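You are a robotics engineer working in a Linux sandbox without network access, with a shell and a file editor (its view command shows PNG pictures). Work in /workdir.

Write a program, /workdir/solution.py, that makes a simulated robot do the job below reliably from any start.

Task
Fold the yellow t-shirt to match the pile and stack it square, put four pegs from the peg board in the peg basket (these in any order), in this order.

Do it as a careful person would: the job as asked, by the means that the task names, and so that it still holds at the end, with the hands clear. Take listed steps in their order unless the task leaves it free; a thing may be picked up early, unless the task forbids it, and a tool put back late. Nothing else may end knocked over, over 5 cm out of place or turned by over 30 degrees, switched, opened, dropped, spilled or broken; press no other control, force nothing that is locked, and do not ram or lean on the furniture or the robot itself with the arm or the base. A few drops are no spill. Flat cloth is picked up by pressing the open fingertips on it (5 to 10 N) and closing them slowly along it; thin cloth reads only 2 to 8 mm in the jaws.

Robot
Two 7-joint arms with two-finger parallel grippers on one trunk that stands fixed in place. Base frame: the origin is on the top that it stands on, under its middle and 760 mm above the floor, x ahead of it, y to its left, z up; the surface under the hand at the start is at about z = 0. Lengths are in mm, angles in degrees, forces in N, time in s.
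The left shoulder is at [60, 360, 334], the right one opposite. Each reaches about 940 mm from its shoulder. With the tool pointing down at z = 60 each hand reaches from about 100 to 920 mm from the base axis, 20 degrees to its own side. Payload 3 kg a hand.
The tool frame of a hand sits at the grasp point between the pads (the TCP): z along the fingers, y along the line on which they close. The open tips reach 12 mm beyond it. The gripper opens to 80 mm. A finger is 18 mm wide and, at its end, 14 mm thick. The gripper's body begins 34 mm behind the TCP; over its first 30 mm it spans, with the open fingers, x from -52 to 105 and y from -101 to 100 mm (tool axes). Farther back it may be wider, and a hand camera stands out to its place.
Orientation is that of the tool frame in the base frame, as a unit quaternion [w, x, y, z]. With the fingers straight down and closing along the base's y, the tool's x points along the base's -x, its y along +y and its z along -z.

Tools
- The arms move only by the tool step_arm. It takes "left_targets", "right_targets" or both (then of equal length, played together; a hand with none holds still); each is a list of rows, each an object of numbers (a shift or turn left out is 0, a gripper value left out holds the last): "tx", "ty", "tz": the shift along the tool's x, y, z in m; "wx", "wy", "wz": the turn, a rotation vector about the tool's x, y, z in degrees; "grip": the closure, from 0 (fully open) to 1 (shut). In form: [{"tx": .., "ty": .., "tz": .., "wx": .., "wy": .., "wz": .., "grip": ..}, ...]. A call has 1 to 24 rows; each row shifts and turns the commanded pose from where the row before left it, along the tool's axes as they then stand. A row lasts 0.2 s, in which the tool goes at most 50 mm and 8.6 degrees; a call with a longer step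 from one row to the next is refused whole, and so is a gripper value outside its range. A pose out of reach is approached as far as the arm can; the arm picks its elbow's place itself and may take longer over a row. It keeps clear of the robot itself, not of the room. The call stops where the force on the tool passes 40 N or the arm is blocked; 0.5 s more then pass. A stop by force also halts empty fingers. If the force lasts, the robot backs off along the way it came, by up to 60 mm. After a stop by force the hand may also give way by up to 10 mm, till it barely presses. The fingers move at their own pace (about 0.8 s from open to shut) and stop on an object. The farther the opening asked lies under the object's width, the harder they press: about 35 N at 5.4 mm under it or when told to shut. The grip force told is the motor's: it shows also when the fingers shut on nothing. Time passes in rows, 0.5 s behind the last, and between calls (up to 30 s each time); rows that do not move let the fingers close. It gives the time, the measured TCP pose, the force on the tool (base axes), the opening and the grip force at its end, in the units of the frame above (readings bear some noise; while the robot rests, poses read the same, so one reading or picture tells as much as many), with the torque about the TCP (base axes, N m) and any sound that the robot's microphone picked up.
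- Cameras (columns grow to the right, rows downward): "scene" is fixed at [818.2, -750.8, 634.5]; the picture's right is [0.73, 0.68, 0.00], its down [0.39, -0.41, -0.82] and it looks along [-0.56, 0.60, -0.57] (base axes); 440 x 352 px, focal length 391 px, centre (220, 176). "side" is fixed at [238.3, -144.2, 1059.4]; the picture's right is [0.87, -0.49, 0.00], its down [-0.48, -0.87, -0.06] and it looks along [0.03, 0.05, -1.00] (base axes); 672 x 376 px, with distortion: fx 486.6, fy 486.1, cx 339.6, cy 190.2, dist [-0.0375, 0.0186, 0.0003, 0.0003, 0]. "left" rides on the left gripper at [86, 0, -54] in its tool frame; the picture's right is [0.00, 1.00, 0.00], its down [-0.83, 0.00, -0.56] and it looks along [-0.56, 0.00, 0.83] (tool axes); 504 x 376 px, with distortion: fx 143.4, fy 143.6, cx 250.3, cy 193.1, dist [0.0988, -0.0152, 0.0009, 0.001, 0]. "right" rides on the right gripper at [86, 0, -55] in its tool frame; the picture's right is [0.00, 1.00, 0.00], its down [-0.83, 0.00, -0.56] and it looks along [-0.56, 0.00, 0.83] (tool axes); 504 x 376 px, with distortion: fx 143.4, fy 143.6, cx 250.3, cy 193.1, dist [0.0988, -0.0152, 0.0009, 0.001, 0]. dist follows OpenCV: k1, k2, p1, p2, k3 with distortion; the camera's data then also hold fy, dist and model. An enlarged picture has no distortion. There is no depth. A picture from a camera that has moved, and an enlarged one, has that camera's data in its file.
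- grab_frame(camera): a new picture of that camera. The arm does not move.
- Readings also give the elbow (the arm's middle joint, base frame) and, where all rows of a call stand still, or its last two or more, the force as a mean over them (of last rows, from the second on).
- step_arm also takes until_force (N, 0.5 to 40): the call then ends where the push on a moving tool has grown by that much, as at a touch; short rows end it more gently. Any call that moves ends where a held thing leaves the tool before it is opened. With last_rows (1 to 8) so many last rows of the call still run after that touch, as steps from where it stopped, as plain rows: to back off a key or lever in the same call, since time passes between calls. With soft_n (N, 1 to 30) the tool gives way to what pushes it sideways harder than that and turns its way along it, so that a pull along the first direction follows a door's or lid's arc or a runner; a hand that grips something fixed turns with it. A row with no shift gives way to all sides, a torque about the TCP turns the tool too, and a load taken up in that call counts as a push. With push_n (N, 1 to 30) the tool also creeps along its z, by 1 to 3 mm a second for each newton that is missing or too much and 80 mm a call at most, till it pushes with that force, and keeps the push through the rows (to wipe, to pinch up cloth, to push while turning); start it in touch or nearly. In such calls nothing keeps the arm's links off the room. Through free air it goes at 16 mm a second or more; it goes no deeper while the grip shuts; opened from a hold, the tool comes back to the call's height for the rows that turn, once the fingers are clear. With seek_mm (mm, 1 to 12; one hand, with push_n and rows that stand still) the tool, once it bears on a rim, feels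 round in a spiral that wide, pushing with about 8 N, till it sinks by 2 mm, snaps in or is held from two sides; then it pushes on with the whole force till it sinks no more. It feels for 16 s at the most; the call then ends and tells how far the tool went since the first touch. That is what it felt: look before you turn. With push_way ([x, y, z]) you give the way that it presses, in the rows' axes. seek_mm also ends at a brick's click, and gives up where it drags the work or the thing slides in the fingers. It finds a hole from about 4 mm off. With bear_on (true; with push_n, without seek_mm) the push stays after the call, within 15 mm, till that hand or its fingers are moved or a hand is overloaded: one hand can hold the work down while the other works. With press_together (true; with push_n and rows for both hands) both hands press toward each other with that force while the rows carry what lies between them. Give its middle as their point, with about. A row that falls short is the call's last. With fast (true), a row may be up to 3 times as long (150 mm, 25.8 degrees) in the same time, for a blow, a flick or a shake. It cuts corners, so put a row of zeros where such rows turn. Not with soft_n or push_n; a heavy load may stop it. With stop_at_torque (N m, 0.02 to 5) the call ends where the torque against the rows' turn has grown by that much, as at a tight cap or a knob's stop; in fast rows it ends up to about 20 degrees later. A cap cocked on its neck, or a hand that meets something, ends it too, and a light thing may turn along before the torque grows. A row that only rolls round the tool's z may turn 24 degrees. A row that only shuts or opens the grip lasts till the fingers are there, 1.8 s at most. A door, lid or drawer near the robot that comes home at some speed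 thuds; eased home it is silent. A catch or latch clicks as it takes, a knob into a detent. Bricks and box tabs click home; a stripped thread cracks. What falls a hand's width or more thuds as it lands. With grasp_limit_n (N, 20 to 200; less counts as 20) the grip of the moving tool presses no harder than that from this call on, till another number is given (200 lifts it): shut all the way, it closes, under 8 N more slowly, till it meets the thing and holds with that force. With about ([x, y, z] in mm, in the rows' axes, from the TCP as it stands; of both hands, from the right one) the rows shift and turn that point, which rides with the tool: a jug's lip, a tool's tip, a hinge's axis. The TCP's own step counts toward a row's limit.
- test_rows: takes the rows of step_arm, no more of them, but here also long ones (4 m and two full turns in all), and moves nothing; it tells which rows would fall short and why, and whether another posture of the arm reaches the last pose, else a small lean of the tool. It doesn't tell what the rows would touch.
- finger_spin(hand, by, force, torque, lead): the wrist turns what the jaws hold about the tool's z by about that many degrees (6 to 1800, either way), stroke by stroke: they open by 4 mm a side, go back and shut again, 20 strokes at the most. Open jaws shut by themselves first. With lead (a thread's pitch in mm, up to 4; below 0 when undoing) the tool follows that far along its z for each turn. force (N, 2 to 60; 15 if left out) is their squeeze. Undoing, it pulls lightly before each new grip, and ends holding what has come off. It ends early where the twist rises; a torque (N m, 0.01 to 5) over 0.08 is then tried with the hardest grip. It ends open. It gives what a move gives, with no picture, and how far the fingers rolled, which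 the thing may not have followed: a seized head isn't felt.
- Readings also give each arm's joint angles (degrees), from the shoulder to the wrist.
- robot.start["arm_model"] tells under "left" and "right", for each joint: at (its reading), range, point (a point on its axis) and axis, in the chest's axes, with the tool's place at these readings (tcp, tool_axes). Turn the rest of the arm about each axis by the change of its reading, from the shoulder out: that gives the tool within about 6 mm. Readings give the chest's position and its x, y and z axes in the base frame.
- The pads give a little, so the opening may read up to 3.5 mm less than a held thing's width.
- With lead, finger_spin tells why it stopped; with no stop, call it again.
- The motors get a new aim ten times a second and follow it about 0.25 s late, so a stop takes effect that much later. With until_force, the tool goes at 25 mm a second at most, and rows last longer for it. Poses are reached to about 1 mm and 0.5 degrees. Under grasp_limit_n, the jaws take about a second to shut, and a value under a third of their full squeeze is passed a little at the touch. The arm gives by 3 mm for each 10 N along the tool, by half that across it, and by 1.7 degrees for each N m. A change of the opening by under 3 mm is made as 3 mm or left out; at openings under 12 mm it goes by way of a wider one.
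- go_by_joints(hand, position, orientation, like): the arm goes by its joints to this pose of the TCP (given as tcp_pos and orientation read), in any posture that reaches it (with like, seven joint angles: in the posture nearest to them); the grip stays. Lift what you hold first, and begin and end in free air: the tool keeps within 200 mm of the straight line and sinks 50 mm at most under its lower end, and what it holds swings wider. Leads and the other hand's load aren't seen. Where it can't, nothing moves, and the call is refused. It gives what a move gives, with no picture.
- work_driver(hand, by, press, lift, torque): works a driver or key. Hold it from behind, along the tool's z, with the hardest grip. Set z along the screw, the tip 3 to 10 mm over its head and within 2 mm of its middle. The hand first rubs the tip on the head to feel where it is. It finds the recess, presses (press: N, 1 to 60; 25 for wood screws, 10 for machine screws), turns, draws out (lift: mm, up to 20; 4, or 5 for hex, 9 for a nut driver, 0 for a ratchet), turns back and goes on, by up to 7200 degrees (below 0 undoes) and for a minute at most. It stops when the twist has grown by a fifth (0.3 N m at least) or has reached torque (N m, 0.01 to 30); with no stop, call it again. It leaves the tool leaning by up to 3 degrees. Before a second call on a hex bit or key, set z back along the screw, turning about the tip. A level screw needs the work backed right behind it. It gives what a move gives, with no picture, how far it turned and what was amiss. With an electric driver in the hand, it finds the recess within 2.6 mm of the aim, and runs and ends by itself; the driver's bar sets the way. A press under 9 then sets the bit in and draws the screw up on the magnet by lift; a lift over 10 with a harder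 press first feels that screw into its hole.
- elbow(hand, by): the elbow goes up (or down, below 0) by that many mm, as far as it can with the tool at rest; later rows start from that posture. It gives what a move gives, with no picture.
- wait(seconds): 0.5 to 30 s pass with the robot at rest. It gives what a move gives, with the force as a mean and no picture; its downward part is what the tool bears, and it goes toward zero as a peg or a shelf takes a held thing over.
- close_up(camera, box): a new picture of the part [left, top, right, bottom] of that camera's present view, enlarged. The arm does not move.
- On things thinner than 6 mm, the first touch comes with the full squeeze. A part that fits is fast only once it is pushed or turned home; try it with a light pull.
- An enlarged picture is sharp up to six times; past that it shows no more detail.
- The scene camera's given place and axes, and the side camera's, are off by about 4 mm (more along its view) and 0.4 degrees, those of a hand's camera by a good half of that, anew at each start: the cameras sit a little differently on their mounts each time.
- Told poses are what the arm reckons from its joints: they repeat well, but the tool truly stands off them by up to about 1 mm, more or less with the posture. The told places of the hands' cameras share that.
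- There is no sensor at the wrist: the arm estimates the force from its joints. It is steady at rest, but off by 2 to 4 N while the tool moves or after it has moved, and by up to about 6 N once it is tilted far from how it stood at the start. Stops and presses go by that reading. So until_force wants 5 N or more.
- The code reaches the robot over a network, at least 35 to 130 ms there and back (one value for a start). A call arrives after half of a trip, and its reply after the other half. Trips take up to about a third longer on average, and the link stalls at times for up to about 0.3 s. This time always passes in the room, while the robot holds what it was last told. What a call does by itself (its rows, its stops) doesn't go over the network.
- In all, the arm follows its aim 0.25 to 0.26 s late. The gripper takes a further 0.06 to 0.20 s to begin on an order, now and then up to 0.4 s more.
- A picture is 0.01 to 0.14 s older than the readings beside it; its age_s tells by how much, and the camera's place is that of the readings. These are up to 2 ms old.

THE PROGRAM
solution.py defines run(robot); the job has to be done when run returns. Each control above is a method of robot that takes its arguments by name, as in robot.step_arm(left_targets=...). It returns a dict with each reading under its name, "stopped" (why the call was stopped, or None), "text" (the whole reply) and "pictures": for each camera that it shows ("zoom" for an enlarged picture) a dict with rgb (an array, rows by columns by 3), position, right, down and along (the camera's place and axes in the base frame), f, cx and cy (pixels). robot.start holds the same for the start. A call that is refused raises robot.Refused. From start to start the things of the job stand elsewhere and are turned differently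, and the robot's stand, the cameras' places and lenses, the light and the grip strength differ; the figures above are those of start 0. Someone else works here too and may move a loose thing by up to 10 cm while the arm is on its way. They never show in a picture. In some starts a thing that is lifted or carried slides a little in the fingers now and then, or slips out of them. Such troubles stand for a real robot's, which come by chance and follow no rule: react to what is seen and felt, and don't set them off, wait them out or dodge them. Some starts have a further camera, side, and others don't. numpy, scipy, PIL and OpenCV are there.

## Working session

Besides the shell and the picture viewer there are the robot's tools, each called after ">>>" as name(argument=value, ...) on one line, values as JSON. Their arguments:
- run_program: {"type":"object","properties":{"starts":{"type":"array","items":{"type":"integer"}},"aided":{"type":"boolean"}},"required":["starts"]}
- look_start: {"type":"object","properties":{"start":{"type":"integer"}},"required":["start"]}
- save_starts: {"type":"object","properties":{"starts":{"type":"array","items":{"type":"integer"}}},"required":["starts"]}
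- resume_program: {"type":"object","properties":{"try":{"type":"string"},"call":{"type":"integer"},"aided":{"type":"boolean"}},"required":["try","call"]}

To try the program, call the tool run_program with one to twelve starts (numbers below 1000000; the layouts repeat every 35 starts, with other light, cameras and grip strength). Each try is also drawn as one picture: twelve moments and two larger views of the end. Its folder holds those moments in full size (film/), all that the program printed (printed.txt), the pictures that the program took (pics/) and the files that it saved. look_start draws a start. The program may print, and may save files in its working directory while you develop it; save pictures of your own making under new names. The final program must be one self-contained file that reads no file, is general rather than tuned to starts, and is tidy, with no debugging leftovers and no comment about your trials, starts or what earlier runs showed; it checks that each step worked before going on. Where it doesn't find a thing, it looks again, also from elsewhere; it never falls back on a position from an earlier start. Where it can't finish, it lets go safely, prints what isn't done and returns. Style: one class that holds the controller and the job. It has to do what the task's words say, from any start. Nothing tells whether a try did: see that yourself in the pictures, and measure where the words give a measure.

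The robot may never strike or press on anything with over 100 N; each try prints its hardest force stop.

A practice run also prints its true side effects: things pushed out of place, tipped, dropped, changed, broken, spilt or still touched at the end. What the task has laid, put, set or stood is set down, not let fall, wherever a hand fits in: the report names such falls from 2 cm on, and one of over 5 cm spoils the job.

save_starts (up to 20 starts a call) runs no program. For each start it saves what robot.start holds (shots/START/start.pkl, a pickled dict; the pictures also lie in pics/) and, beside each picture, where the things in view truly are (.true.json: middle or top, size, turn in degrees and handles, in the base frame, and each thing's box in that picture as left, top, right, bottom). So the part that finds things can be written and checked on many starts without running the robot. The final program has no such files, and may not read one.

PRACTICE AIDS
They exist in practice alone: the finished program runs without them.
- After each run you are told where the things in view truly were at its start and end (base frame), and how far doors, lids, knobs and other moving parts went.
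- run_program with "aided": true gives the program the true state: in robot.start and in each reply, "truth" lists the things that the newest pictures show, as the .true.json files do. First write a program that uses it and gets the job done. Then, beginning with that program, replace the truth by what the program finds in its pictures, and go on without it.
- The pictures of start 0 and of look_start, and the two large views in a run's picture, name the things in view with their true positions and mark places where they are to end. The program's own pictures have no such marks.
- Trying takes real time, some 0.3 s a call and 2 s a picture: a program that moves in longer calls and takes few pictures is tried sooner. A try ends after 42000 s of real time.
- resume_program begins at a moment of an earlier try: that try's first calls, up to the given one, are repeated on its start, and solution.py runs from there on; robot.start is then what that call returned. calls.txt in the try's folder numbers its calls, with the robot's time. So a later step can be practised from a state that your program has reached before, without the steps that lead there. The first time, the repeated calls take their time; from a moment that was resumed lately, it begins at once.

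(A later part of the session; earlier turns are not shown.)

```bash
cd /workdir; ls; wc src/*.py; cat src/a_geo.py
```

```text
build.py
dev
mo.py
mo2.py
mo3.py
mont.py
ov.sh
pics
runs
shots
solution.py
src
src_013
src_014
src_015
src_016
src_017
src_018
src_019
src_020
src_021
start0
tmp
  351  2364 16426 src/a_geo.py
  234  1402 12575 src/b_move.py
  566  4079 33027 src/c_cloth.py
  212  1336 11553 src/d_pegs.py
 1363  9181 73581 total
"""Folds the yellow t-shirt and stacks it on its pile, then puts the four pegs in their basket.

The shirt is shaken out and laid face down with its collar away from the robot. Its sides are folded in and its hem
is folded up. The packet is lifted by that fold and laid on the pile, which turns it over, so the collar is on top.
Everything is found in pictures of the hand cameras, redrawn as plans of the table. Units are mm and degrees.
"""
import contextlib
import itertools

import cv2
import numpy as np
from numpy.linalg import norm
from scipy import ndimage as ndi
from scipy.spatial.transform import Rotation

HANDS = ('left', 'right')
SIDE = {'left': 1.0, 'right': -1.0}
OTHER = {'left': 'right', 'right': 'left'}
SHOULDER = {'left': np.array([60.0, 360.0]), 'right': np.array([60.0, -360.0])}
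SHOULDER_HEIGHT = 334
UPPER_ARM, FOREARM = 327, 393
WRIST_SPAN = (233, 690)
BODY = np.array([(x, y, -34) for x in (-40, 0, 40) for y in (-100, -50, 0, 50, 100)]
                + [(x, y, -38) for x in (75, 105) for y in (-25, 25)], float)

CELL = 2.0
ORIGIN = np.array([-40.0, -600.0])
GRID = np.dstack(np.meshgrid(ORIGIN[0] + CELL * np.arange(400), ORIGIN[1] + CELL * np.arange(600)))
X, Y = GRID[..., 0], GRID[..., 1]

SHIRT = np.array([(0, 155), (130, 155), (237, 181), (275, 210), (310, 236), (350, 185)], float)
FOLD = 92
PACKET = 226
MARGINS = (4, 2, 0, None)
PILE_TOP = 52
PILE_SIZE = np.array([224.0, 184.0])
BASKET_HALF = np.array([75.0, 65.0])
RIM = 50


def unit(v):
    return np.asarray(v, float) / max(norm(v), 1e-9)


def heading(deg):
    return np.array([np.cos(np.radians(deg)), np.sin(np.radians(deg))])


def axes(deg):
    return np.array([heading(deg), heading(deg + 90)])


def angle(v):
    return float(np.degrees(np.arctan2(v[1], v[0])))


def wrap(deg, near=0.0, period=360):
    return near + (deg - near + period / 2) % period - period / 2


def at(xy, z):
    return np.array([xy[0], xy[1], z], float)


def box(middle, half_x, half_y):
    return [at(np.add(middle, (x, y)), 0) for x in (-half_x, half_x) for y in (-half_y, half_y)]


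def attitude(yaw, lean):
    """Tool axes for fingers that point down, turned by yaw and leaning toward the level vector lean."""
    turn = Rotation.from_rotvec([lean[1], -lean[0], 0], degrees=True) * Rotation.from_euler('z', yaw, degrees=True)
    return turn.as_matrix() @ np.diag([-1.0, 1.0, -1.0])


def wrist(hand, pos, lean):
    """Where a pose puts the wrist, reckoned from its shoulder."""
    fingers = attitude(0, lean)[:, 2]
    flange = np.asarray(pos, float) - at(SHOULDER[hand], SHOULDER_HEIGHT) - 207 * fingers
    level = at(flange, 0)
    return flange - 88 * unit(level - fingers * (level @ fingers))


def strain(hand, pos, lean):
    """By how much a pose puts the wrist too near to its shoulder or too far from it."""
    span = norm(wrist(hand, pos, lean))
    return max(WRIST_SPAN[0] - span, span - WRIST_SPAN[1], 0)


def upright(hand, pos, yaw, lean):
    """Roughly the joint angles for a pose, with the elbow above the line from the shoulder to the wrist."""
    reach = wrist(hand, pos, lean)
    span, bearing = np.clip(norm(reach), *WRIST_SPAN), angle(reach)
    at_shoulder, at_elbow = (np.degrees(np.arccos((UPPER_ARM ** 2 + side ** 2 - across ** 2) / (2 * UPPER_ARM * side)))
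                             for side, across in ((span, FOREARM), (FOREARM, span)))
    lift, bend = 75.4 - angle((norm(reach[:2]), reach[2])) - at_shoulder, 206.7 - at_elbow
    pitch = 180 - lift - bend - lean @ heading(bearing)
    return [-SIDE[hand] * bearing, lift, 0, bend, 0, pitch, SIDE[hand] * (yaw - bearing)]


def off_stand(hand, pos, yaw, lean):
    """How far a gripper's body at a pose stays from the axis of that hand's arm stand."""
    return norm((pos + BODY @ attitude(yaw, lean).T)[:, :2] - SHOULDER[hand], axis=1).min()


def reachable(hand, pos, lean=(0, 0), way=None):
    """The lean nearest to the given one, changed along way, with which the arm reaches pos."""
    way = unit(pos[:2] - SHOULDER[hand]) if way is None else way
    leans = [np.asarray(lean, float) + k * way for k in sorted(range(-40, 41), key=abs)]
    easy = next((tried for tried in leans if strain(hand, pos, tried) == 0), None)
    return min(leans, key=lambda tried: strain(hand, pos, tried)) if easy is None else easy


def project(pic, points):
    d = np.asarray(points, float) - pic['position']
    depth = d @ pic['along']
    depth = np.where(depth > 1.0, depth, np.nan)
    x, y = d @ pic['right'] / depth, d @ pic['down'] / depth
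    if pic.get('dist') is not None:
        k1, k2, _, _, k3 = pic['dist']
        r = np.minimum(x * x + y * y, 4.5)
        x, y = np.array([x, y]) * (1 + r * (k1 + r * (k2 + r * k3)))
    return np.stack([pic['cx'] + pic['f'] * x, pic['cy'] + pic.get('fy', pic['f']) * y], -1)


def flatten(pic, z, grid=GRID):
    """A picture redrawn as a plan of the level z, and which of the plan's cells it shows."""
    uv = project(pic, np.dstack([grid, np.full(grid.shape[:2], float(z))]))
    u, v = np.moveaxis(np.nan_to_num(uv, nan=-9.0).astype(np.float32) - 0.5, 2, 0)
    height, width = pic['rgb'].shape[:2]
    seen = (u >= 0) & (u <= width - 1) & (v >= 0) & (v <= height - 1)
    return cv2.remap(pic['rgb'], u.copy(), v.copy(), cv2.INTER_LINEAR).astype(np.float32), seen


def tones(image, seen):
    """The warm cells (wood and the shirt), the blue ones, and of the warm ones the yellow and the red."""
    bright = image.max(2)
    table = np.median(image[seen & (bright <= np.percentile(bright[seen], 25))], 0) + 8
    balanced, level = image / (table / table.mean()) ** 0.7, table.mean() - 8
    r, g, b = np.moveaxis(cv2.GaussianBlur(balanced, (0, 0), 0.6), 2, 0)
    warm = seen & (r - b > 0.36 * r) & (r - b > 0.3 * level + 8)
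    blue = seen & (b - r > 0.22 * b) & (b > 1.3 * level + 10)
    tint = np.log(cv2.GaussianBlur(balanced, (0, 0), 1.0) + 4) @ (-1.4, 2.4, -1)
    return warm & (r - b > 0.45 * level + 8), blue, warm & (tint > 0.28), warm & (tint < -0.4)


def disc(mm):
    n = 2 * int(round(mm / CELL)) + 1
    return cv2.getStructuringElement(cv2.MORPH_ELLIPSE, (n, n))


def grow(mask, *steps):
    for mm in steps:
        mask = (cv2.dilate if mm > 0 else cv2.erode)(mask.astype(np.uint8), disc(abs(mm))) > 0
    return mask


def area(mask):
    return float(mask.sum()) * CELL ** 2


def parts(mask, least):
    """The connected parts of a mask that have at least that area, the largest first."""
    labels, n = ndi.label(mask)
    sizes = np.bincount(labels.ravel(), minlength=n + 1)[1:] * CELL ** 2
    return [ndi.binary_fill_holes(labels == i + 1) for i in np.argsort(-sizes) if sizes[i] >= least]


def sample(plan, points):
    cells = (np.asarray(points, float) - ORIGIN) / CELL
    values = ndi.map_coordinates(plan.astype(np.float32), cells.reshape(-1, 2).T[::-1], order=1)
    return values.reshape(cells.shape[:-1])


def window(mask, origin, direction, lengths, widths):
    """A mask sampled in a turned frame: one row for each length along the direction, one column for each width."""
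    return sample(mask, origin + np.dstack(np.meshgrid(lengths, widths, indexing='ij')) @ axes(direction)) > 0.5


def side_edge(mask, origin, direction, side, lengths):
    """How far a shape reaches to the left (1) or right (-1) of a line, at each length along it."""
    widths = np.arange(0, 180, CELL)
    return (window(mask, origin, direction, lengths, side * widths) * widths).max(1)


def outline(mask):
    rings = cv2.findContours(mask.astype(np.uint8), cv2.RETR_EXTERNAL, cv2.CHAIN_APPROX_NONE)[0]
    return max(rings, key=len)[:, 0] * CELL + ORIGIN


def inward(mask, tip, depth):
    points = GRID[mask]
    return tip + depth * unit(points[norm(points - tip, axis=1) < 42].mean(0) - tip)


def corners(mask, bluntest=0.43, radius=30):
    """Convex corners of a shape, each with the share of a disc round it that the shape fills."""
    ring, kernel = outline(mask), disc(radius).astype(np.float32)
    filled = sample(cv2.filter2D(mask.astype(np.float32), -1, kernel / kernel.sum()), ring)
    found = []
    for i in np.argsort(filled):
        if filled[i] < bluntest and filled[i] <= filled[norm(ring - ring[i], axis=1) < radius].min():
            if all(norm(ring[i] - tip) > radius for tip, _ in found):
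                found.append((ring[i], filled[i]))
    return found


def rectangle(mask, near, span):
    """Middle, direction and size of the rectangle that a shape's sides follow."""
    points, ring, fits = GRID[mask], outline(mask), []
    for direction in near + np.arange(-span, span + 0.1, 0.5):
        low, high = np.percentile(points @ axes(direction).T, [5, 95], axis=0)
        middle, half = (low + high) / 2, (high - low) / 1.8
        miss = np.minimum(abs((abs(ring @ axes(direction).T - middle) - half).max(1)), 10).mean()
        fits.append((miss, middle @ axes(direction), direction, 2 * half))
    return min(fits, key=lambda fit: fit[0])[1:]


def find_cloth(yellow, red):
    """The largest yellow thing, with its red print, or None."""
    found = parts(grow(yellow | grow(red, -2, 8, -6), 4, -4, -4, 6), 8000)
    return next((part for part in found if area(part & yellow) > 0.5 * area(part)), None)


def suits_both_hands(between):
    """Whether the two hands can take spots that lie so far from each other."""
    distance = norm(between, axis=-1)
    return (distance > np.where(abs(between[..., 1]) > 115, 160, 198)) & (distance < 480)


def way_in(mask, p, q):
    """The direction in which a shape lies, square to the line between two points of its outline."""
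    way = angle(p - q) + 90
    return way + 180 * ((GRID[mask].mean(0) - p) @ heading(way) < 0)


def straight_ends(mask):
    """Pairs of corners that could end the hem: how unlike it they are, the corners, the way into the shirt."""
    for (p, sharp_p), (q, sharp_q) in itertools.combinations(corners(mask, 0.46), 2):
        half, middle, way = norm(p - q) / 2, (p + q) / 2, way_in(mask, p, q)
        if not 108 < half < 168:
            continue
        inside = window(mask, middle, way, np.arange(14, 130, 8), np.linspace(14 - half, half - 14, 20)).mean()
        before = window(mask, middle, way, np.arange(-60, -22, 6), np.linspace(-half, half, 20)).mean()
        beside = max(window(mask, middle, way, np.arange(0, 130, 8), side * np.arange(175, 215, 5)).mean()
                     for side in (-1, 1))
        unlike = 1 - inside + before + beside + max(sharp_p + sharp_q - 0.6, 0) + abs(2 * half - 295) / 500
        yield unlike, p, q, way


def pattern(mask, hem, way):
    """A spread shirt's hem middle, axis and size, and how badly its far end fits a collar between shoulders."""
    lengths, widths = np.arange(-40, 480, CELL), np.arange(-260, 261, CELL)
    trunk = np.arange(30, 201, CELL)
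    for _ in range(2):
        rows = window(mask, hem, way, trunk, widths)
        low, high = widths[rows.argmax(1)], widths[::-1][rows[:, ::-1].argmax(1)]
        slope, shift = np.polyfit(trunk, (low + high) / 2, 1)
        hem, way = hem + shift * heading(way + 90), way + np.degrees(np.arctan(slope))
    shape = window(mask, hem, way, lengths, widths)
    near, far = lengths[shape.argmax(0)], lengths[::-1][shape[::-1].argmax(0)] * shape.any(0)
    fits = []
    for shift, tilt in itertools.product(range(-50, 51, 2), np.arange(-0.15, 0.16, 0.05)):
        span = abs(widths - shift) < 100
        u = widths[span] - shift
        rest = far[span] - tilt * u - np.interp(abs(u), [0, 24, 48, 66, 100], [0, 2, 13, 3, -13])
        fits.append((np.minimum(abs(rest - np.median(rest)), 15).mean() + 3 * abs(tilt), np.median(rest), shift))
    misfit, length, shift = min(fits)
    hem, neck = hem + np.median(near[abs(widths) < 110]) * heading(way), hem + (length, shift) @ axes(way)
    return dict(hem=hem, way=angle(neck - hem), length=norm(neck - hem), width=np.median(high - low), skew=shift,
                misfit=misfit)


def patch(middle, radius, step):
    ticks = np.arange(-radius, radius + step / 2, step)
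    return np.dstack(np.meshgrid(middle[0] + ticks, middle[1] + ticks))


def find_basket(pic, near, radius, directions, edge):
    """Middle and long direction of the rim of the basket, which is browner than the board, or None."""
    grid, eye = patch(near, radius + 100, CELL), pic['position']
    image, seen = flatten(pic, RIM, grid)
    on_table = eye[0] + (grid[..., 0] - eye[0]) * eye[2] / (eye[2] - RIM) < edge - 7
    warm = tones(image, seen)[0] & on_table
    if not warm.any():
        return None
    woven = np.where(seen & on_table, warm * 2.0 - 1, 0).astype(np.float32)
    brown = np.log(image + 4) @ (2, 0, -4)
    brown = cv2.blur(np.clip(brown - np.median(brown[warm]), -1, 1) * warm, (61, 61))
    fits = []
    for direction in directions:
        out = norm(np.maximum(abs(patch((0, 0), 110, CELL) @ axes(direction).T) - (BASKET_HALF - 20), 0), axis=2) - 20
        zones = (0.5, out < 0), (1, abs(out + 4) < 4), (-1, abs(out - 4) < 4)
        kernel = sum(weight * zone / zone.sum() for weight, zone in zones).astype(np.float32)
        score = cv2.filter2D(woven, -1, kernel, borderType=cv2.BORDER_CONSTANT) + brown
        score[norm(grid - near, axis=2) > radius] = 0
        cell = np.unravel_index(score.argmax(), score.shape)
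        fits.append((score[cell], grid[cell], direction))
    score, middle, direction = max(fits, key=lambda fit: fit[0])
    return (middle, direction) if score > 1.25 else None


def finger_room(spot, yaw, gap, pegs):
    """How far the open fingers at a spot stay from the pegs."""
    tips = spot + [(x, side * (gap / 2 + y)) for x in (-9, 0, 9) for y in (0, 7, 14) for side in (-1, 1)] @ axes(yaw)
    return min(((abs((tips - middle) @ axes(way).T) - (44, 8)).max(1).min() for _, middle, way in pegs), default=99)


def find_pegs(pic, grid, free, directions):
    """Pale, slotted bars of a peg's size on the free cells of a plan: (score, middle, direction), the clearest first."""
    step = grid[0, 1, 0] - grid[0, 0, 0]
    image, seen = flatten(pic, 24, grid)
    if not (seen & free).any():
        return []
    warm, _, yellow, _ = tones(image, seen)
    free = free & seen & ~grow(yellow, -8, 12)
    red, green, blue = np.moveaxis(np.log(image + 4), 2, 0)
    table = seen & (red <= np.percentile(red[seen], 20))
    chroma = green - blue - min(np.median((green - blue)[table]), 0.1)
    wood = free & (warm | (chroma > 0.2) & (red > np.median(red[table]) + 0.5))
    if wood.sum() * step ** 2 < 400:
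        return []
    tint = np.clip(chroma / np.median(chroma[wood]) * 5 - 1.2, 0, 1) * free
    ground = np.median(blue[wood] if wood.sum() * step ** 2 > 7000 else blue[seen & free])
    pale = cv2.morphologyEx(np.clip(blue - ground, 0, 0.55) * tint, cv2.MORPH_CLOSE, disc(4 * CELL / step))
    lit = np.clip(red - np.median(red[wood]) + 0.6, 0, 0.7) * tint

    def mean(plan, length, width):
        inside = np.minimum(frame - (length[0], width[0]), (length[1], width[1]) - frame)
        kernel = np.clip(inside / step + 0.5, 0, 1).prod(2).astype(np.float32)
        return cv2.filter2D(plan.astype(np.float32), -1, kernel / kernel.sum(), borderType=cv2.BORDER_CONSTANT)

    def slot(end):
        lengths = [np.sort(end * np.array(part)) for part in ((-4, 14), (14, 32), (-22, -8))]
        *dark, body = (mean(lit, length, (-1.5, 1.5)) for length in lengths)
        prongs = [mean(lit, length, side) - middle for length, middle in zip(lengths, dark) for side in ((-7, -3), (3, 7))]
        return np.clip(np.min([body - dark[0], *prongs], 0), 0, None)

    scores = []
    for direction in directions:
        frame = patch((0, 0), 60, step) @ axes(direction).T
        steps = [mean(pale, third, (-7, 7)) - np.maximum(mean(pale, third, (-18, -11)), mean(pale, third, (11, 18)))
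                 for third in ((-42, -14), (-14, 14), (14, 42))]
        steps += [mean(pale, end, (-7, 7)) - mean(pale, past, (-7, 7))
                  for end, past in (((30, 42), (47, 56)), ((-42, -30), (-56, -47)))]
        scores.append(0.6 * np.mean(steps, 0) + 0.4 * np.min(steps, 0) + np.maximum(slot(1), slot(-1)))
    best, turn, found = np.max(scores, 0), np.argmax(scores, 0), []
    while best.max() > 0.2:
        cell = np.unravel_index(best.argmax(), best.shape)
        found.append((best[cell], grid[cell], directions[turn[cell]]))
        best[(abs((grid - grid[cell]) @ axes(found[-1][2]).T) < (60, 20)).all(2)] = 0
    return found
```

```bash
cd /workdir; cat src/b_move.py
```

```text
class Job:
    """The controller of the two arms, and the job that they do. A step that fails raises RuntimeError."""

    def __init__(self, robot):
        self.robot = robot
        self.pose, self.yaw, self.lean = {}, {}, {}
        self.shut = dict.fromkeys(HANDS, False)
        self.read(robot.start)
        self.edge = self.things = self.room = self.lane = self.red = self.leaf = self.shading = self.basket = None
        self.mid = self.toe = 0.0
        self.ends, self.last, self.newer, self.ease = None, [], 0, 0
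        self.shunned, self.missed = [], []

    # Moving the arms

    def read(self, reply):
        self.reading = reply
        for hand in HANDS:
            frame = Rotation.from_quat(np.roll(reply[hand + '_orientation'], -1)).as_matrix()
            self.pose[hand] = np.array(reply[hand + '_tcp_pos'], float), frame
            self.lean[hand] = unit(frame[:2, 2]) * np.degrees(np.arccos(np.clip(-frame[2, 2], -1, 1)))
            closing = frame[:, 1] @ attitude(0, self.lean[hand])
            self.yaw[hand] = wrap(angle([closing[1], closing[0]]), -SIDE[hand] * 90)

    def tcp(self, hand):
        return self.pose[hand][0]

    def opening(self, hand):
        return self.reading[hand + '_gripper_width']

    def holds(self, hand):
        return self.shut[hand] and 0.5 < self.opening(hand) < 24 and self.reading[hand + '_grip_force'] > 2

    def play(self, tracks, **options):
        """Runs rows of (position, tool axes, opening) for each hand. Tells whether a wanted touch ended them."""
        for first in range(0, max(map(len, tracks.values())), 24):
            call, goals = dict(options), {}
            for hand, track in tracks.items():
                pos, frame = self.pose[hand]
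                rows = call[hand + '_targets'] = []
                for next_pos, next_frame, gap in track[first:first + 24]:
                    shift = (next_pos - pos) @ frame / 1000
                    turn = Rotation.from_matrix(frame.T @ next_frame).as_rotvec(degrees=True)
                    if norm(shift) > 0.049 or norm(turn) > 8.4:
                        call['fast'] = True
                    rows.append(dict(zip(('tx', 'ty', 'tz', 'wx', 'wy', 'wz'), np.r_[shift, turn].round(7).tolist())))
                    if gap is not None:
                        rows[-1]['grip'], self.shut[hand] = 1 - gap / 80, gap < 2
                    pos, frame = next_pos, next_frame
                goals[hand] = pos
            try:
                self.read(self.robot.step_arm(**call))
            except self.robot.Refused as refusal:
                raise RuntimeError(refusal) from None
            self.note('step', {k: v for k, v in call.items() if 'targets' not in k}, len(rows), goals)
            stopped = self.reading['stopped']
            if stopped and 'until_force' in options and 'the force on the tool' in stopped:
                return True
            if stopped:
                raise RuntimeError(stopped)
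            if 'push_n' not in options and any(norm(self.tcp(hand) - goals[hand]) > 15 for hand in tracks):
                raise RuntimeError('an arm fell short of its goal')
        return False

    def go(self, *legs, **options):
        """Runs straight legs, each {hand: dict(pos, yaw, lean, gap), 'speed': mm/s, 'rows': the fewest rows}."""
        tracks = {hand: [] for hand in HANDS if any(hand in leg for leg in legs)}
        now = {hand: np.r_[self.tcp(hand), self.yaw[hand], self.lean[hand]] for hand in tracks}
        for leg in legs:
            goals, rows = dict(now), leg.get('rows', 1)
            for hand in tracks:
                goal = leg.get(hand, {})
                if 'pos' in goal:
                    lean = reachable(hand, goal['pos'], goal.get('lean', (0, 0)))
                    goals[hand] = np.r_[goal['pos'], goal.get('yaw', now[hand][3]), lean]
                step = goals[hand] - now[hand]
                rows = max(rows, int(np.ceil(max(norm(step[:3]) / (0.2 * leg.get('speed', 450)), norm(step[3:]) / 17))))
            for hand, track in tracks.items():
                for row in np.linspace(now[hand], goals[hand], rows + 1)[1:]:
                    lean = reachable(hand, row[:3], row[4:]) if (goals[hand] != now[hand]).any() else row[4:]
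                    track.append((row[:3], attitude(row[3], lean), leg.get(hand, {}).get('gap')))
            now = goals
        return self.play(tracks, **options)

    def shifted(self, hands, by, speed):
        return dict({hand: dict(pos=self.tcp(hand) + by, lean=self.lean[hand]) for hand in hands}, speed=speed)

    def set_jaws(self, hands, gap):
        self.go({hand: dict(gap=gap) for hand in hands})

    def feel(self, leg):
        """Lowers the hands along a slow leg until a touch is felt twice at one height, or to the leg's end."""
        hands, last = [hand for hand in HANDS if hand in leg], np.inf
        for _ in range(5):
            if not self.go(leg, until_force=5):
                return
            height = self.tcp(hands[0])[2]
            if last - height < 2.5:
                break
            last = height
            self.go(self.shifted(hands, (0, 0, 3), 50))
        self.go(self.shifted(hands, (0, 0, 1), 50))

    def repose(self, hand, pos, yaw, lean=(0, 0), gap=None):
        """Goes to a pose by the joints, ending with the elbow upright."""
        lean = reachable(hand, pos, lean)
        like = np.array(upright(hand, pos, yaw, lean))
        turn = np.roll(Rotation.from_matrix(attitude(yaw, lean)).as_quat(), 1)
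        try:
            self.read(self.robot.go_by_joints(hand=hand, position=np.asarray(pos, float).tolist(),
                                              orientation=turn.tolist(), like=like.tolist()))
            self.note('step', 'joints', hand, {hand: pos})
        except self.robot.Refused:
            self.note('refused', hand, pos)
            return
        if gap is not None and abs(self.opening(hand) - gap) > 3:
            self.set_jaws([hand], gap)

    def travel(self, *legs, twist=75):
        """Moves empty hands through free air, and mends the posture of an arm that has twisted on the way."""
        goals = {hand: legs[-1][hand] for hand in HANDS if hand in legs[-1]}
        try:
            self.go(*legs)
        except RuntimeError:
            if self.reading['stopped']:
                raise
        for _ in range(2):
            for hand, goal in goals.items():
                joints = self.reading[hand + '_joint angles']
                if norm(self.tcp(hand) - goal['pos']) > 15 or abs(joints[2]) > twist or abs(joints[4]) > 75:
                    self.repose(hand, **goal)
            if all(norm(self.tcp(hand) - goal['pos']) <= 15 for hand, goal in goals.items()):
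                return
        raise RuntimeError('a hand cannot get to its place')

    @staticmethod
    def above(hand, spot, z=140):
        """A place over a spot, moved away from the hand's shoulder where the arm would be cramped."""
        least = SHOULDER[hand][0] + np.sqrt(max(335 ** 2 - (spot[1] - SHOULDER[hand][1]) ** 2, 0))
        return np.array([np.clip(least, spot[0], spot[0] + 80), spot[1], z])

    @staticmethod
    def parked(hand):
        return dict(pos=np.array([400, SIDE[hand] * 400, 340]), yaw=-SIDE[hand] * 80, gap=40)

    def clear(self, **goals):
        """Lifts the hands off the work and takes them to their goals; a hand without a goal is parked."""
        goals = {hand: goals.get(hand, self.parked(hand)) for hand in HANDS}
        if all(norm(self.tcp(hand) - goal['pos']) < 10 for hand, goal in goals.items()):
            return
        low, legs = [hand for hand in HANDS if self.tcp(hand)[2] < 135], []
        if low:
            legs = [self.shifted(low, (0, 0, 35), 200), {h: dict(pos=self.above(h, self.tcp(h), 180)) for h in low}]
        if self.tcp('left')[1] - self.tcp('right')[1] < 140 or self.tcp('right')[1] > 0:
            apart = {h: np.clip(self.tcp(h) * (1, SIDE[h], 1), (290, 170, 280), (500, 900, 900)) for h in HANDS}
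            legs.append({hand: dict(pos=pos * (1, SIDE[hand], 1)) for hand, pos in apart.items()})
        self.travel(*legs, goals)

    # Looking

    def photo(self, hand, points):
        """An enlarged picture of the part of a hand camera's view that holds the points, without the fingers."""
        pos, frame = self.pose[hand]
        camera = dict(self.robot.start['pictures'][hand], position=pos + frame @ (86, 0, -54.5), right=frame[:, 1],
                      down=frame @ (-0.827, 0, -0.562), along=frame @ (-0.562, 0, 0.827))
        pixels = project(camera, points)
        low = np.clip(np.nanmin(pixels, 0), 2, (440, 160))
        high = np.clip(np.nanmax(pixels, 0), low + 40, (502, 230))
        reply = self.robot.close_up(camera=hand, box=np.r_[low, high].astype(int).tolist())
        self.saw(reply)
        return reply['pictures']['zoom']

    def overhead(self, middle, z, half_x, half_y):
        """A picture taken straight above a place by the left hand, with the right hand out of the way."""
        self.clear(left=dict(pos=at(np.subtract(middle, (20, 10)), z), yaw=-90, lean=(0, 15), gap=40))
        return self.photo('left', box(middle, half_x, half_y))

    def map_things(self, things):
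        """Notes what stands on the table besides the shirt, the room round it, and the free lane in the middle."""
        self.things = np.any([*parts(things & (X > 150) & (X < self.edge - 12), 400), np.zeros_like(things)], 0)
        self.room = CELL * (ndi.distance_transform_edt(~self.things) - ndi.distance_transform_edt(self.things))
        sides = Y[self.things & (X > 350)]
        self.lane = sides[sides < self.mid].max(initial=-300), sides[sides > self.mid].min(initial=300)
        self.mid = np.clip(np.mean(self.lane), -100, 100)

    def survey(self):
        """Finds the table's far edge and the things round the crumpled shirt."""
        for middle in (360, 0), (420, -60), (400, 80):
            image, seen = flatten(self.overhead(middle, 560, 300, 480), 5)
            warm, blue, yellow, red = tones(image, seen)
            heap = find_cloth(yellow, red)
            if heap is not None:
                rest = grow(warm | blue, 2, -2) & ~grow(heap, 22)
                rim = rest & (abs(Y) < 100) & (X > 480)
                if area(rim) > 800:
                    self.edge = np.median(X[rim])
                    self.map_things(rest)
                    self.note('edge', self.edge, 'lane', *self.lane)
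                    self.keep('survey', image=image, mask=self.things)
                    return
        raise RuntimeError('the shirt and the edge of the table are not found')

    def look(self, z=6):
        """The shirt's outline on the table. Also notes its print, its shading, and where the other things stand now."""
        for middle, width in ((360, self.mid), 320), ((360, self.mid), 520), ((400, 220), 420), ((400, -160), 420):
            pic = self.overhead(middle, 560, 300, width)
            image, seen = flatten(pic, z)
            warm, blue, yellow, red = tones(image, seen)
            cloth = find_cloth(yellow & (X < self.edge + 55), red)
            if cloth is not None and (width > 400 or seen[grow(cloth, 6)].all()):
                self.map_things(np.where(seen & ~grow(cloth, 12), grow(warm | blue, -2, 2), self.things))
                self.red = grow(cloth, -4) & red
                self.leaf = grow(cloth, -6) & grow(self.red, 30) & (image[..., 1] > image[..., 0])
                self.shading = ndi.gaussian_gradient_magnitude(np.log(image[..., 1] + 4), 1.5)
                self.show(pic, image, cloth)
                return cloth
        raise RuntimeError('the shirt is not found')

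    def find_pile(self):
        """Middle and direction of the folded shirts."""
        near = np.array([390.0, 320.0])
        for shift in (0, 0), (0, 0), (60, -90), (40, 90):
            pic = self.overhead(near + shift, 480, 230, 230)
            image, seen = flatten(pic, PILE_TOP - 4)
            piles = parts(grow(tones(image, seen)[1] & (X < self.edge), 2, -6, 4), 15000)
            if piles:
                pile = min(piles, key=lambda part: norm(GRID[part].mean(0) - near))
                near, way, size = rectangle(pile, 0, 44)
                self.note('pile', near, way, size, self.thing('folded blue'))
                self.keep('pile', pic, image, pile)
                if seen[grow(pile, 6)].all() and abs(size - PILE_SIZE + 18).max() < 25:
                    return near - 3 * heading(way), way
        raise RuntimeError('the pile is not found')
```

```bash
cd /workdir; sed -n 1,300p src/c_cloth.py
```

```text
    # Handling cloth

    def crowding(self, pos, yaw, lean):
        """How deep the gripper's body would dip into a thing as high as the basket, beside the shirt."""
        body = pos + BODY @ attitude(yaw, lean).T
        return np.max((RIM + 6 - body[:, 2]) * (sample(self.room, body[:, :2]) < 15), initial=0)

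    def pinch(self, spots, gap, z=22, twist=75, thick=0):
        """Pinches up the cloth at {hand: (spot, yaw)}, and tries again where the jaws hold less than thick."""
        leans, low = {}, max(z - 20, 16)
        for hand, (spot, yaw) in spots.items():
            tilts = [reachable(hand, at(spot, z), tilt * heading(yaw), heading(yaw)) for tilt in (0, -8, 8, -14, 14)]
            leans[hand] = min(tilts, key=lambda lean: self.crowding(at(spot, low), yaw, lean) + 0.2 * norm(lean))
        if len(spots) == 2 and norm(spots['left'][0] - spots['right'][0]) < 155:
            shared = sum(reachable(hand, at(spot, z + 26), way=heading(yaw)) for hand, (spot, yaw) in spots.items())
            leans = dict.fromkeys(spots, shared)
        tight = any(sample(self.room, spot) < 50 or self.crowding(at(spot, low), yaw, leans[hand]) > 0
                    for hand, (spot, yaw) in spots.items())

        def down_to(height, speed):
            return dict({h: dict(pos=at(spots[h][0], height), lean=leans[h]) for h in spots}, speed=speed)

        def over(aside):
            return {hand: dict(pos=self.above(hand, spot + (0, aside.get(hand, 0))), yaw=yaw, lean=leans[hand], gap=gap)
                    for hand, (spot, yaw) in spots.items()}

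        legs = [over({})]
        if len(spots) == 2:
            left, right = (spots[hand][0][1] for hand in HANDS)
            lacking, share = 260 - (left - right), np.clip(0.5 - (left + right) / 400, 0, 1)
            if lacking > 0:
                legs = [over(dict(left=share * lacking, right=(share - 1) * lacking)), dict(over({}), speed=220)]
        self.travel(*legs, twist=twist)
        if tight:
            self.go(down_to(max(z + 26, 72), 250))
            self.feel(down_to(z, 25))
            if max(self.tcp(hand)[2] for hand in spots) > z + 22:
                raise RuntimeError('something is in the way of a hand')
        else:
            self.go(down_to(z + 26, 250), down_to(z, 80))
        empty = list(spots)
        for wider in 0, 8, 14:
            if wider:
                self.note('MISSED', empty)
                self.set_jaws(empty, gap + wider)
                self.go(self.shifted(empty, (0, 0, 5), 50))
            with contextlib.suppress(RuntimeError):
                self.play({hand: [(*self.pose[hand], g) for g in 4 * [gap + wider] + [0]] for hand in empty}, push_n=7)
                weak = [hand for hand in empty if self.holds(hand) and self.reading[hand + '_grip_force'] < 7.5]
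                if weak:
                    self.note('WEAK', weak)
                    self.go(*({hand: dict(gap=g) for hand in weak} for g in (1.6, 0)))
            empty = [hand for hand in spots if not self.holds(hand) or self.opening(hand) < thick]
            if not empty or self.reading['stopped'] and max(norm(leans[hand]) for hand in empty) > 15:
                break
        if not all(map(self.holds, spots)):
            raise RuntimeError('the cloth is not caught')

    def check_hold(self, hands=HANDS):
        if not all(map(self.holds, hands)):
            raise RuntimeError('the cloth has slipped')

    def carry(self, *legs):
        """Runs legs with cloth in both hands. If they are stopped, the last two are tried once more, slowly."""
        try:
            self.go(*legs)
        except RuntimeError:
            self.blame()
            self.check_hold()
            self.go(*(dict(leg, speed=0.6 * leg['speed']) for leg in legs[-2:]))

    def line(self, middle, direction, length, z, lean=(0, 0), **more):
        """A leg that puts the hands at the ends of a level line, the left hand at the end that it points to."""
        return dict({hand: dict(pos=at(middle + SIDE[hand] * length / 2 * heading(direction), z), lean=lean,
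                                yaw=direction - 90 - SIDE[hand] * (90 - self.toe)) for hand in HANDS}, **more)

    def span(self):
        """Middle, direction and length of the line between the hands."""
        left, right = self.tcp('left')[:2], self.tcp('right')[:2]
        return (left + right) / 2, wrap(angle(left - right), 90), norm(left - right)

    def hoist(self, left, right, gap, goal, turn_to):
        """Pinches the shirt at two spots and lifts it until it hangs free, with the hands' middle over goal."""
        direction = wrap(angle(left - right), 90)
        self.toe = 52 if norm(left - right) > 250 and max(left[0], right[0]) < 235 else 0
        self.shunned += [left, right]
        self.pinch(dict(left=(left, direction - 180 + self.toe), right=(right, direction - self.toe)), gap)
        middle, direction, length = self.span()
        middle[0] = np.clip(240, middle[0], middle[0] + 60)
        lift = self.line(middle, direction, length, 75, speed=300)
        middle, direction = middle + (0, 0.25 * (self.mid - middle[1])), 0.7 * direction + 27
        self.go(lift, *(self.line(middle + (goal - middle) * t * t, direction + (turn_to - direction) * t, length,
                                  110 + 375 * t, speed=400) for t in np.linspace(0, 1, 4)))
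        self.check_hold()
        self.shunned = []

    def stretch(self, most):
        """Draws the hands apart until the cloth between them is taut; gives a length that just keeps it so."""
        middle, direction, length = self.span()
        if length > most - 8:
            return min(length, most + 8)
        taut = self.go(self.line(middle, direction, most, self.tcp('left')[2], speed=25), until_force=5)
        self.check_hold()
        return self.span()[2] - (30 if taut else 0)

    def put_down(self, gap, step):
        self.ends, self.last = [self.tcp(hand)[:2] for hand in HANDS], [step] + self.last[:1]
        self.set_jaws(HANDS, gap)

    def trail(self, hand):
        """Lays what one hand holds along the middle of the lane."""
        up = dict(pos=self.above(hand, self.tcp(hand), max(self.tcp(hand)[2], 470)))
        self.go({hand: up, 'speed': 300}, {OTHER[hand]: self.parked(OTHER[hand])},
                {hand: dict(pos=at((260, self.mid), 440), yaw=-SIDE[hand] * 90), 'speed': 300},
                {hand: dict(pos=at((self.edge - 90, self.mid), 60)), 'speed': 250})
        self.set_jaws([hand], 36)

    def recover(self):
        """After a failed step, puts down whatever cloth the hands still hold."""
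        self.ends, self.last = None, []
        held = [hand for hand in HANDS if self.holds(hand) and self.tcp(hand)[2] > 110]
        with contextlib.suppress(RuntimeError):
            if len(held) == 1:
                self.trail(*held)
            elif held:
                middle, length = np.array([380, self.mid]), min(self.span()[2], 300)
                self.go(self.line(middle - (80, 0), 90, length, max(self.tcp('left')[2], 300), speed=300),
                        self.line(middle + (80, 0), 90, length, 70, speed=250))
        self.set_jaws(HANDS, 36)

    # Opening the shirt out

    def usable(self, spots):
        """Which spots the hands can get at and have not just failed at."""
        spots = np.asarray(spots)
        fine = (sample(self.room, spots) > 42) & (spots[..., 0] > 140) & (spots[..., 0] < self.edge - 8)
        barred = [(spot, 35) for spot in self.shunned] + [(SHOULDER[hand], 225) for hand in HANDS]
        return np.all([fine, *(norm(spots - spot, axis=-1) > radius for spot, radius in barred)], 0)

    def handhold(self, cloth, tip, depth):
        """A usable spot that far inside a tip of the cloth, or a little farther, or None."""
        spots = np.array([inward(cloth, tip, depth + more) for more in range(0, 50, 7)])
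        fine = self.usable(spots) & (sample(cloth, spots) > 0.5)
        return spots[fine.argmax()] if fine.any() else None

    def extremities(self, cloth):
        """Two spots to spread the shirt by: what hung lowest and what was taken last, else the two farthest out."""
        tips = [(self.handhold(cloth, tip, 16), 150 * bluntness) for tip, bluntness in corners(cloth)]
        tips = [tip for tip in tips if tip[0] is not None]
        if self.ends and len(tips) > 1:
            across = heading(angle(self.ends[0] - self.ends[1]) + 90)
            lowest = max(tips, key=lambda tip: abs((tip[0] - self.ends[0]) @ across) - tip[1])[0]
            for end in self.ends[self.newer], self.ends[1 - self.newer]:
                taken = min(tips, key=lambda tip: norm(tip[0] - end) + tip[1])[0]
                if suits_both_hands(taken - lowest):
                    return lowest, taken
        ring = np.array([inward(cloth, point, 17) for point in outline(cloth)[::3]])
        ring = ring[self.usable(ring)]
        reach = norm(ring - GRID[cloth].mean(0), axis=1)
        pairs = np.where(suits_both_hands(ring[:, None] - ring), 100 * reach[:, None] + reach, 0)
        return ring[list(np.unravel_index(pairs.argmax(), pairs.shape))] if pairs.any() else None

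    def sleeves(self, cloth, hem):
        """A spot on each sleeve, or on its shoulder where it is tucked in; first the one that stands out more."""
        ring = outline(cloth)
        v, u = axes(hem['way']) @ (ring - np.mean(hem['corners'], 0)).T
        reaches = [np.where(v > 0.55 * v.max(), side * u + 0.3 * v, -np.inf) for side in (1, -1)]
        spots = [self.handhold(cloth, ring[reach.argmax()], 16) for reach in sorted(reaches, key=max, reverse=True)]
        return spots if all(spot is not None for spot in spots) and suits_both_hands(spots[0] - spots[1]) else None

    def spread(self, first, second, step, swap=None):
        """Holds the shirt up taut by two spots, the first in the left hand unless swapped, and lays it down ahead."""
        if abs(first[1] - second[1]) > 0.3 * norm(first - second):
            swap = first[1] < second[1]
        elif swap is None:
            swap = (first[0] > second[0]) == (first[1] + second[1] > 0)
        self.hoist(*((second, first) if swap else (first, second)), 36, (240, self.mid / 2), 90)
        length = min(self.stretch(480), 462)
        near, high = np.interp(length, (300, 490), (150, 200)), np.interp(length, (300, 490), (430, 340))
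        far, low = self.edge - 45, np.interp(length, (300, 360), (35, 70))
        self.go(self.line((near, self.mid / 2), 90, length, high + 40, speed=250),
                self.line((near + 15, self.mid / 2), 90, length, high, speed=250),
                self.line((far - 50, self.mid), 90, length, low + 60, speed=280),
                self.line((far, self.mid), 90, min(length, max(np.ptp(self.lane) - 80, 300)), low, speed=200))
        self.put_down(36, step)
        self.newer = int(swap)

    def toss(self, cloth):
        """Takes the shirt by one spot and trails it along the lane, so that it falls in a new way."""
        depth = np.minimum(CELL * ndi.distance_transform_edt(cloth), 25) + np.minimum(self.room, 120) / 4
        spot = GRID[cloth][(depth[cloth] + 50 * self.usable(GRID[cloth])).argmax()]
        hand = 'left' if spot[1] > -120 else 'right'
        self.shunned.append(spot)
        self.clear()
        self.pinch({hand: (spot, -SIDE[hand] * 90)}, 40, z=26)
        self.trail(hand)
        self.ends, self.last, self.shunned = None, [], []

    def turn(self, left, right):
        """Lays the hem down along the lane, so that the hands can take it the other way round."""
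        direction = 0 if self.mid < 0 else 180
        middle, onward = np.array([390, self.mid]), heading(direction + 90)
        self.hoist(left, right, 30, middle - 60 * onward, direction)
        length = self.span()[2]
        self.go(*(self.line(middle + way * onward, direction, length, z, speed=speed)
                  for way, z, speed in ((-110, 330, 300), (40, 105, 250), (100, 28, 200))))
        self.put_down(30, 'turn')

    def lay_by_hem(self, left, right):
        """Draws the shirt in over the table's edge by its hem, to lie where its sleeves have most room."""
        def fit(place):
            shape = (near, place[0]) + np.r_[SHIRT, SHIRT * (1, -1)] @ axes(place[1])
            return np.minimum(sample(self.room, shape), 50).sum() - 0.3 * abs(place[0]) - abs(place[1])

        near = max(self.edge - 412, 192)
        y, way = max(itertools.product(range(-45, 46, 5), range(-10, 11, 2)), key=fit)
        self.note('lay at', near, y, way)

        def line(ahead, z, speed):
            return self.line((near, y) + ahead * heading(way), way + 90, length, z, speed=speed)

        self.hoist(left, right, 30, (near, y) + 360 * heading(way), way + 90)
        length = self.stretch(292)
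        self.carry(line(485, 470, 250), line(470, 390, 200), line(55, 80, 250), line(0, 26, 150))
        self.put_down(30, 'lay')

    def find_hem(self, cloth):
        """The likeliest hem: its corners, the way into the shirt, and whether it hung opposite the hands. Or None."""
        found, held = [], self.last[:1] in (['turn'], ['lay'])
        for unlike, p, q, way in straight_ends(cloth):
            if unlike > 0.42:
                continue
            middle = (p + q) / 2
            long = not held and ((GRID[cloth] - middle) @ heading(way)).max() > 335
            shape = pattern(cloth, middle, way) if long else None
            parallel = self.ends and abs(wrap(angle(p - q) - angle(self.ends[0] - self.ends[1]), 0, 180)) < 25
            from_hands = abs((middle - np.mean(self.ends, 0)) @ heading(way)) if parallel else np.nan
            self.note('pair', p, q, 'unlike %.2f' % unlike, from_hands, shape)
            hem = dict(corners=(p, q), way=way, hung=not held and from_hands > 130)
            if shape and shape['length'] > 345 and shape['width'] < 335 and shape['misfit'] < 7:
                found.append((unlike + shape['misfit'] / 25 - 0.35, hem))
            elif from_hands < 60 if held else hem['hung'] and not (shape and shape['width'] > 345):
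                found.append((unlike, hem))
        if held and not found:
            ring = outline(cloth)
            p, q = (ring[norm(ring - end, axis=1).argmin()] for end in self.ends)
            found.append((0, dict(corners=(p, q), way=way_in(cloth, p, q), hung=False)))
        return min(found, key=lambda hem: hem[0])[1] if found else None

    def whole(self, cloth, hem):
        """Whether the shirt has its full width behind a hem, so that the corners are those of its side seams."""
        p, q = hem['corners']
        rows = window(cloth, (p + q) / 2, hem['way'], np.arange(20, 150, 4), np.arange(-200, 200, CELL))
        widths = CELL * rows.sum(1)
        self.note('whole', norm(p - q), np.median(widths), widths.min())
        return min(norm(p - q) - 272, np.median(widths) - 305, widths.min() - 284) > -2 * self.ease

    def smooth(self, hem):
        """Whether the trunk of a shirt that was laid by its hem has no more than a ridge or two."""
        trunk = np.mean(hem['corners'], 0) + (patch((0, 0), 115, CELL) * (1.28, 1) + (182, 0)) @ axes(hem['way'])
        plain = sample(grow(self.red | self.leaf, 14), trunk) < 0.5
        self.note('smooth', 1000 * np.percentile(sample(self.shading, trunk)[plain], [50, 90, 99]))
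        return np.percentile(sample(self.shading, trunk)[plain], 90) < 0.036 + 0.003 * self.ease

    def face_up(self, cloth, way):
        """Whether the front is up at the hem: the print shows, and not upside down on a part folded back."""
        if np.ptp(GRID[cloth] @ heading(way)) > 370:
            return area(self.red) > 800
        back = area(self.leaf) > 12 and (GRID[self.leaf].mean(0) - GRID[self.red].mean(0)) @ heading(way) < 0
        return area(self.red) > 1400 and not back

    def wrong_way_round(self, cloth, way, left, right):
        """Whether the shirt would come to lie face up if the left hand took the first spot and the right the second."""
        return (heading(angle(left - right) - 90) @ heading(way) < 0) != self.face_up(cloth, way)

    def shake(self, cloth, hem, true):
        """Takes one step toward a flat shirt: by the hem if that is true, else by the sleeves or by what sticks out."""
        left, right = (self.handhold(cloth, corner, 14) for corner in hem['corners']) if true else (None, None)
        if left is not None and right is not None:
            turned = self.last[0] == 'turn'
            if turned:
                swap = norm(left - self.ends[0]) < norm(right - self.ends[0])
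            else:
                swap = self.wrong_way_round(cloth, hem['way'], left, right)
            left, right = (right, left) if swap else (left, right)
            self.keep('hem', marks=[left, right], ends=self.ends)
            if turned or abs(wrap(angle(left - right) - 90)) < 108:
                return self.lay_by_hem(left, right)
            return self.turn(right, left)
        spots = self.sleeves(cloth, hem) if hem and self.last[:1] != ['sleeves'] else None
        if spots is not None:
            self.keep('sleeves', marks=spots, ends=self.ends)
            return self.spread(*spots, 'sleeves', self.wrong_way_round(cloth, hem['way'], *spots))
        spots = self.extremities(cloth)
        self.keep('spread', marks=() if spots is None else spots, ends=self.ends)
        return self.toss(cloth) if spots is None or len(self.shunned) > 5 else self.spread(*spots, 'spread')

    def ready(self, shape):
        """Whether a pattern is that of the whole shirt, face down, with its collar away from the robot."""
        self.note('pattern', shape)
```

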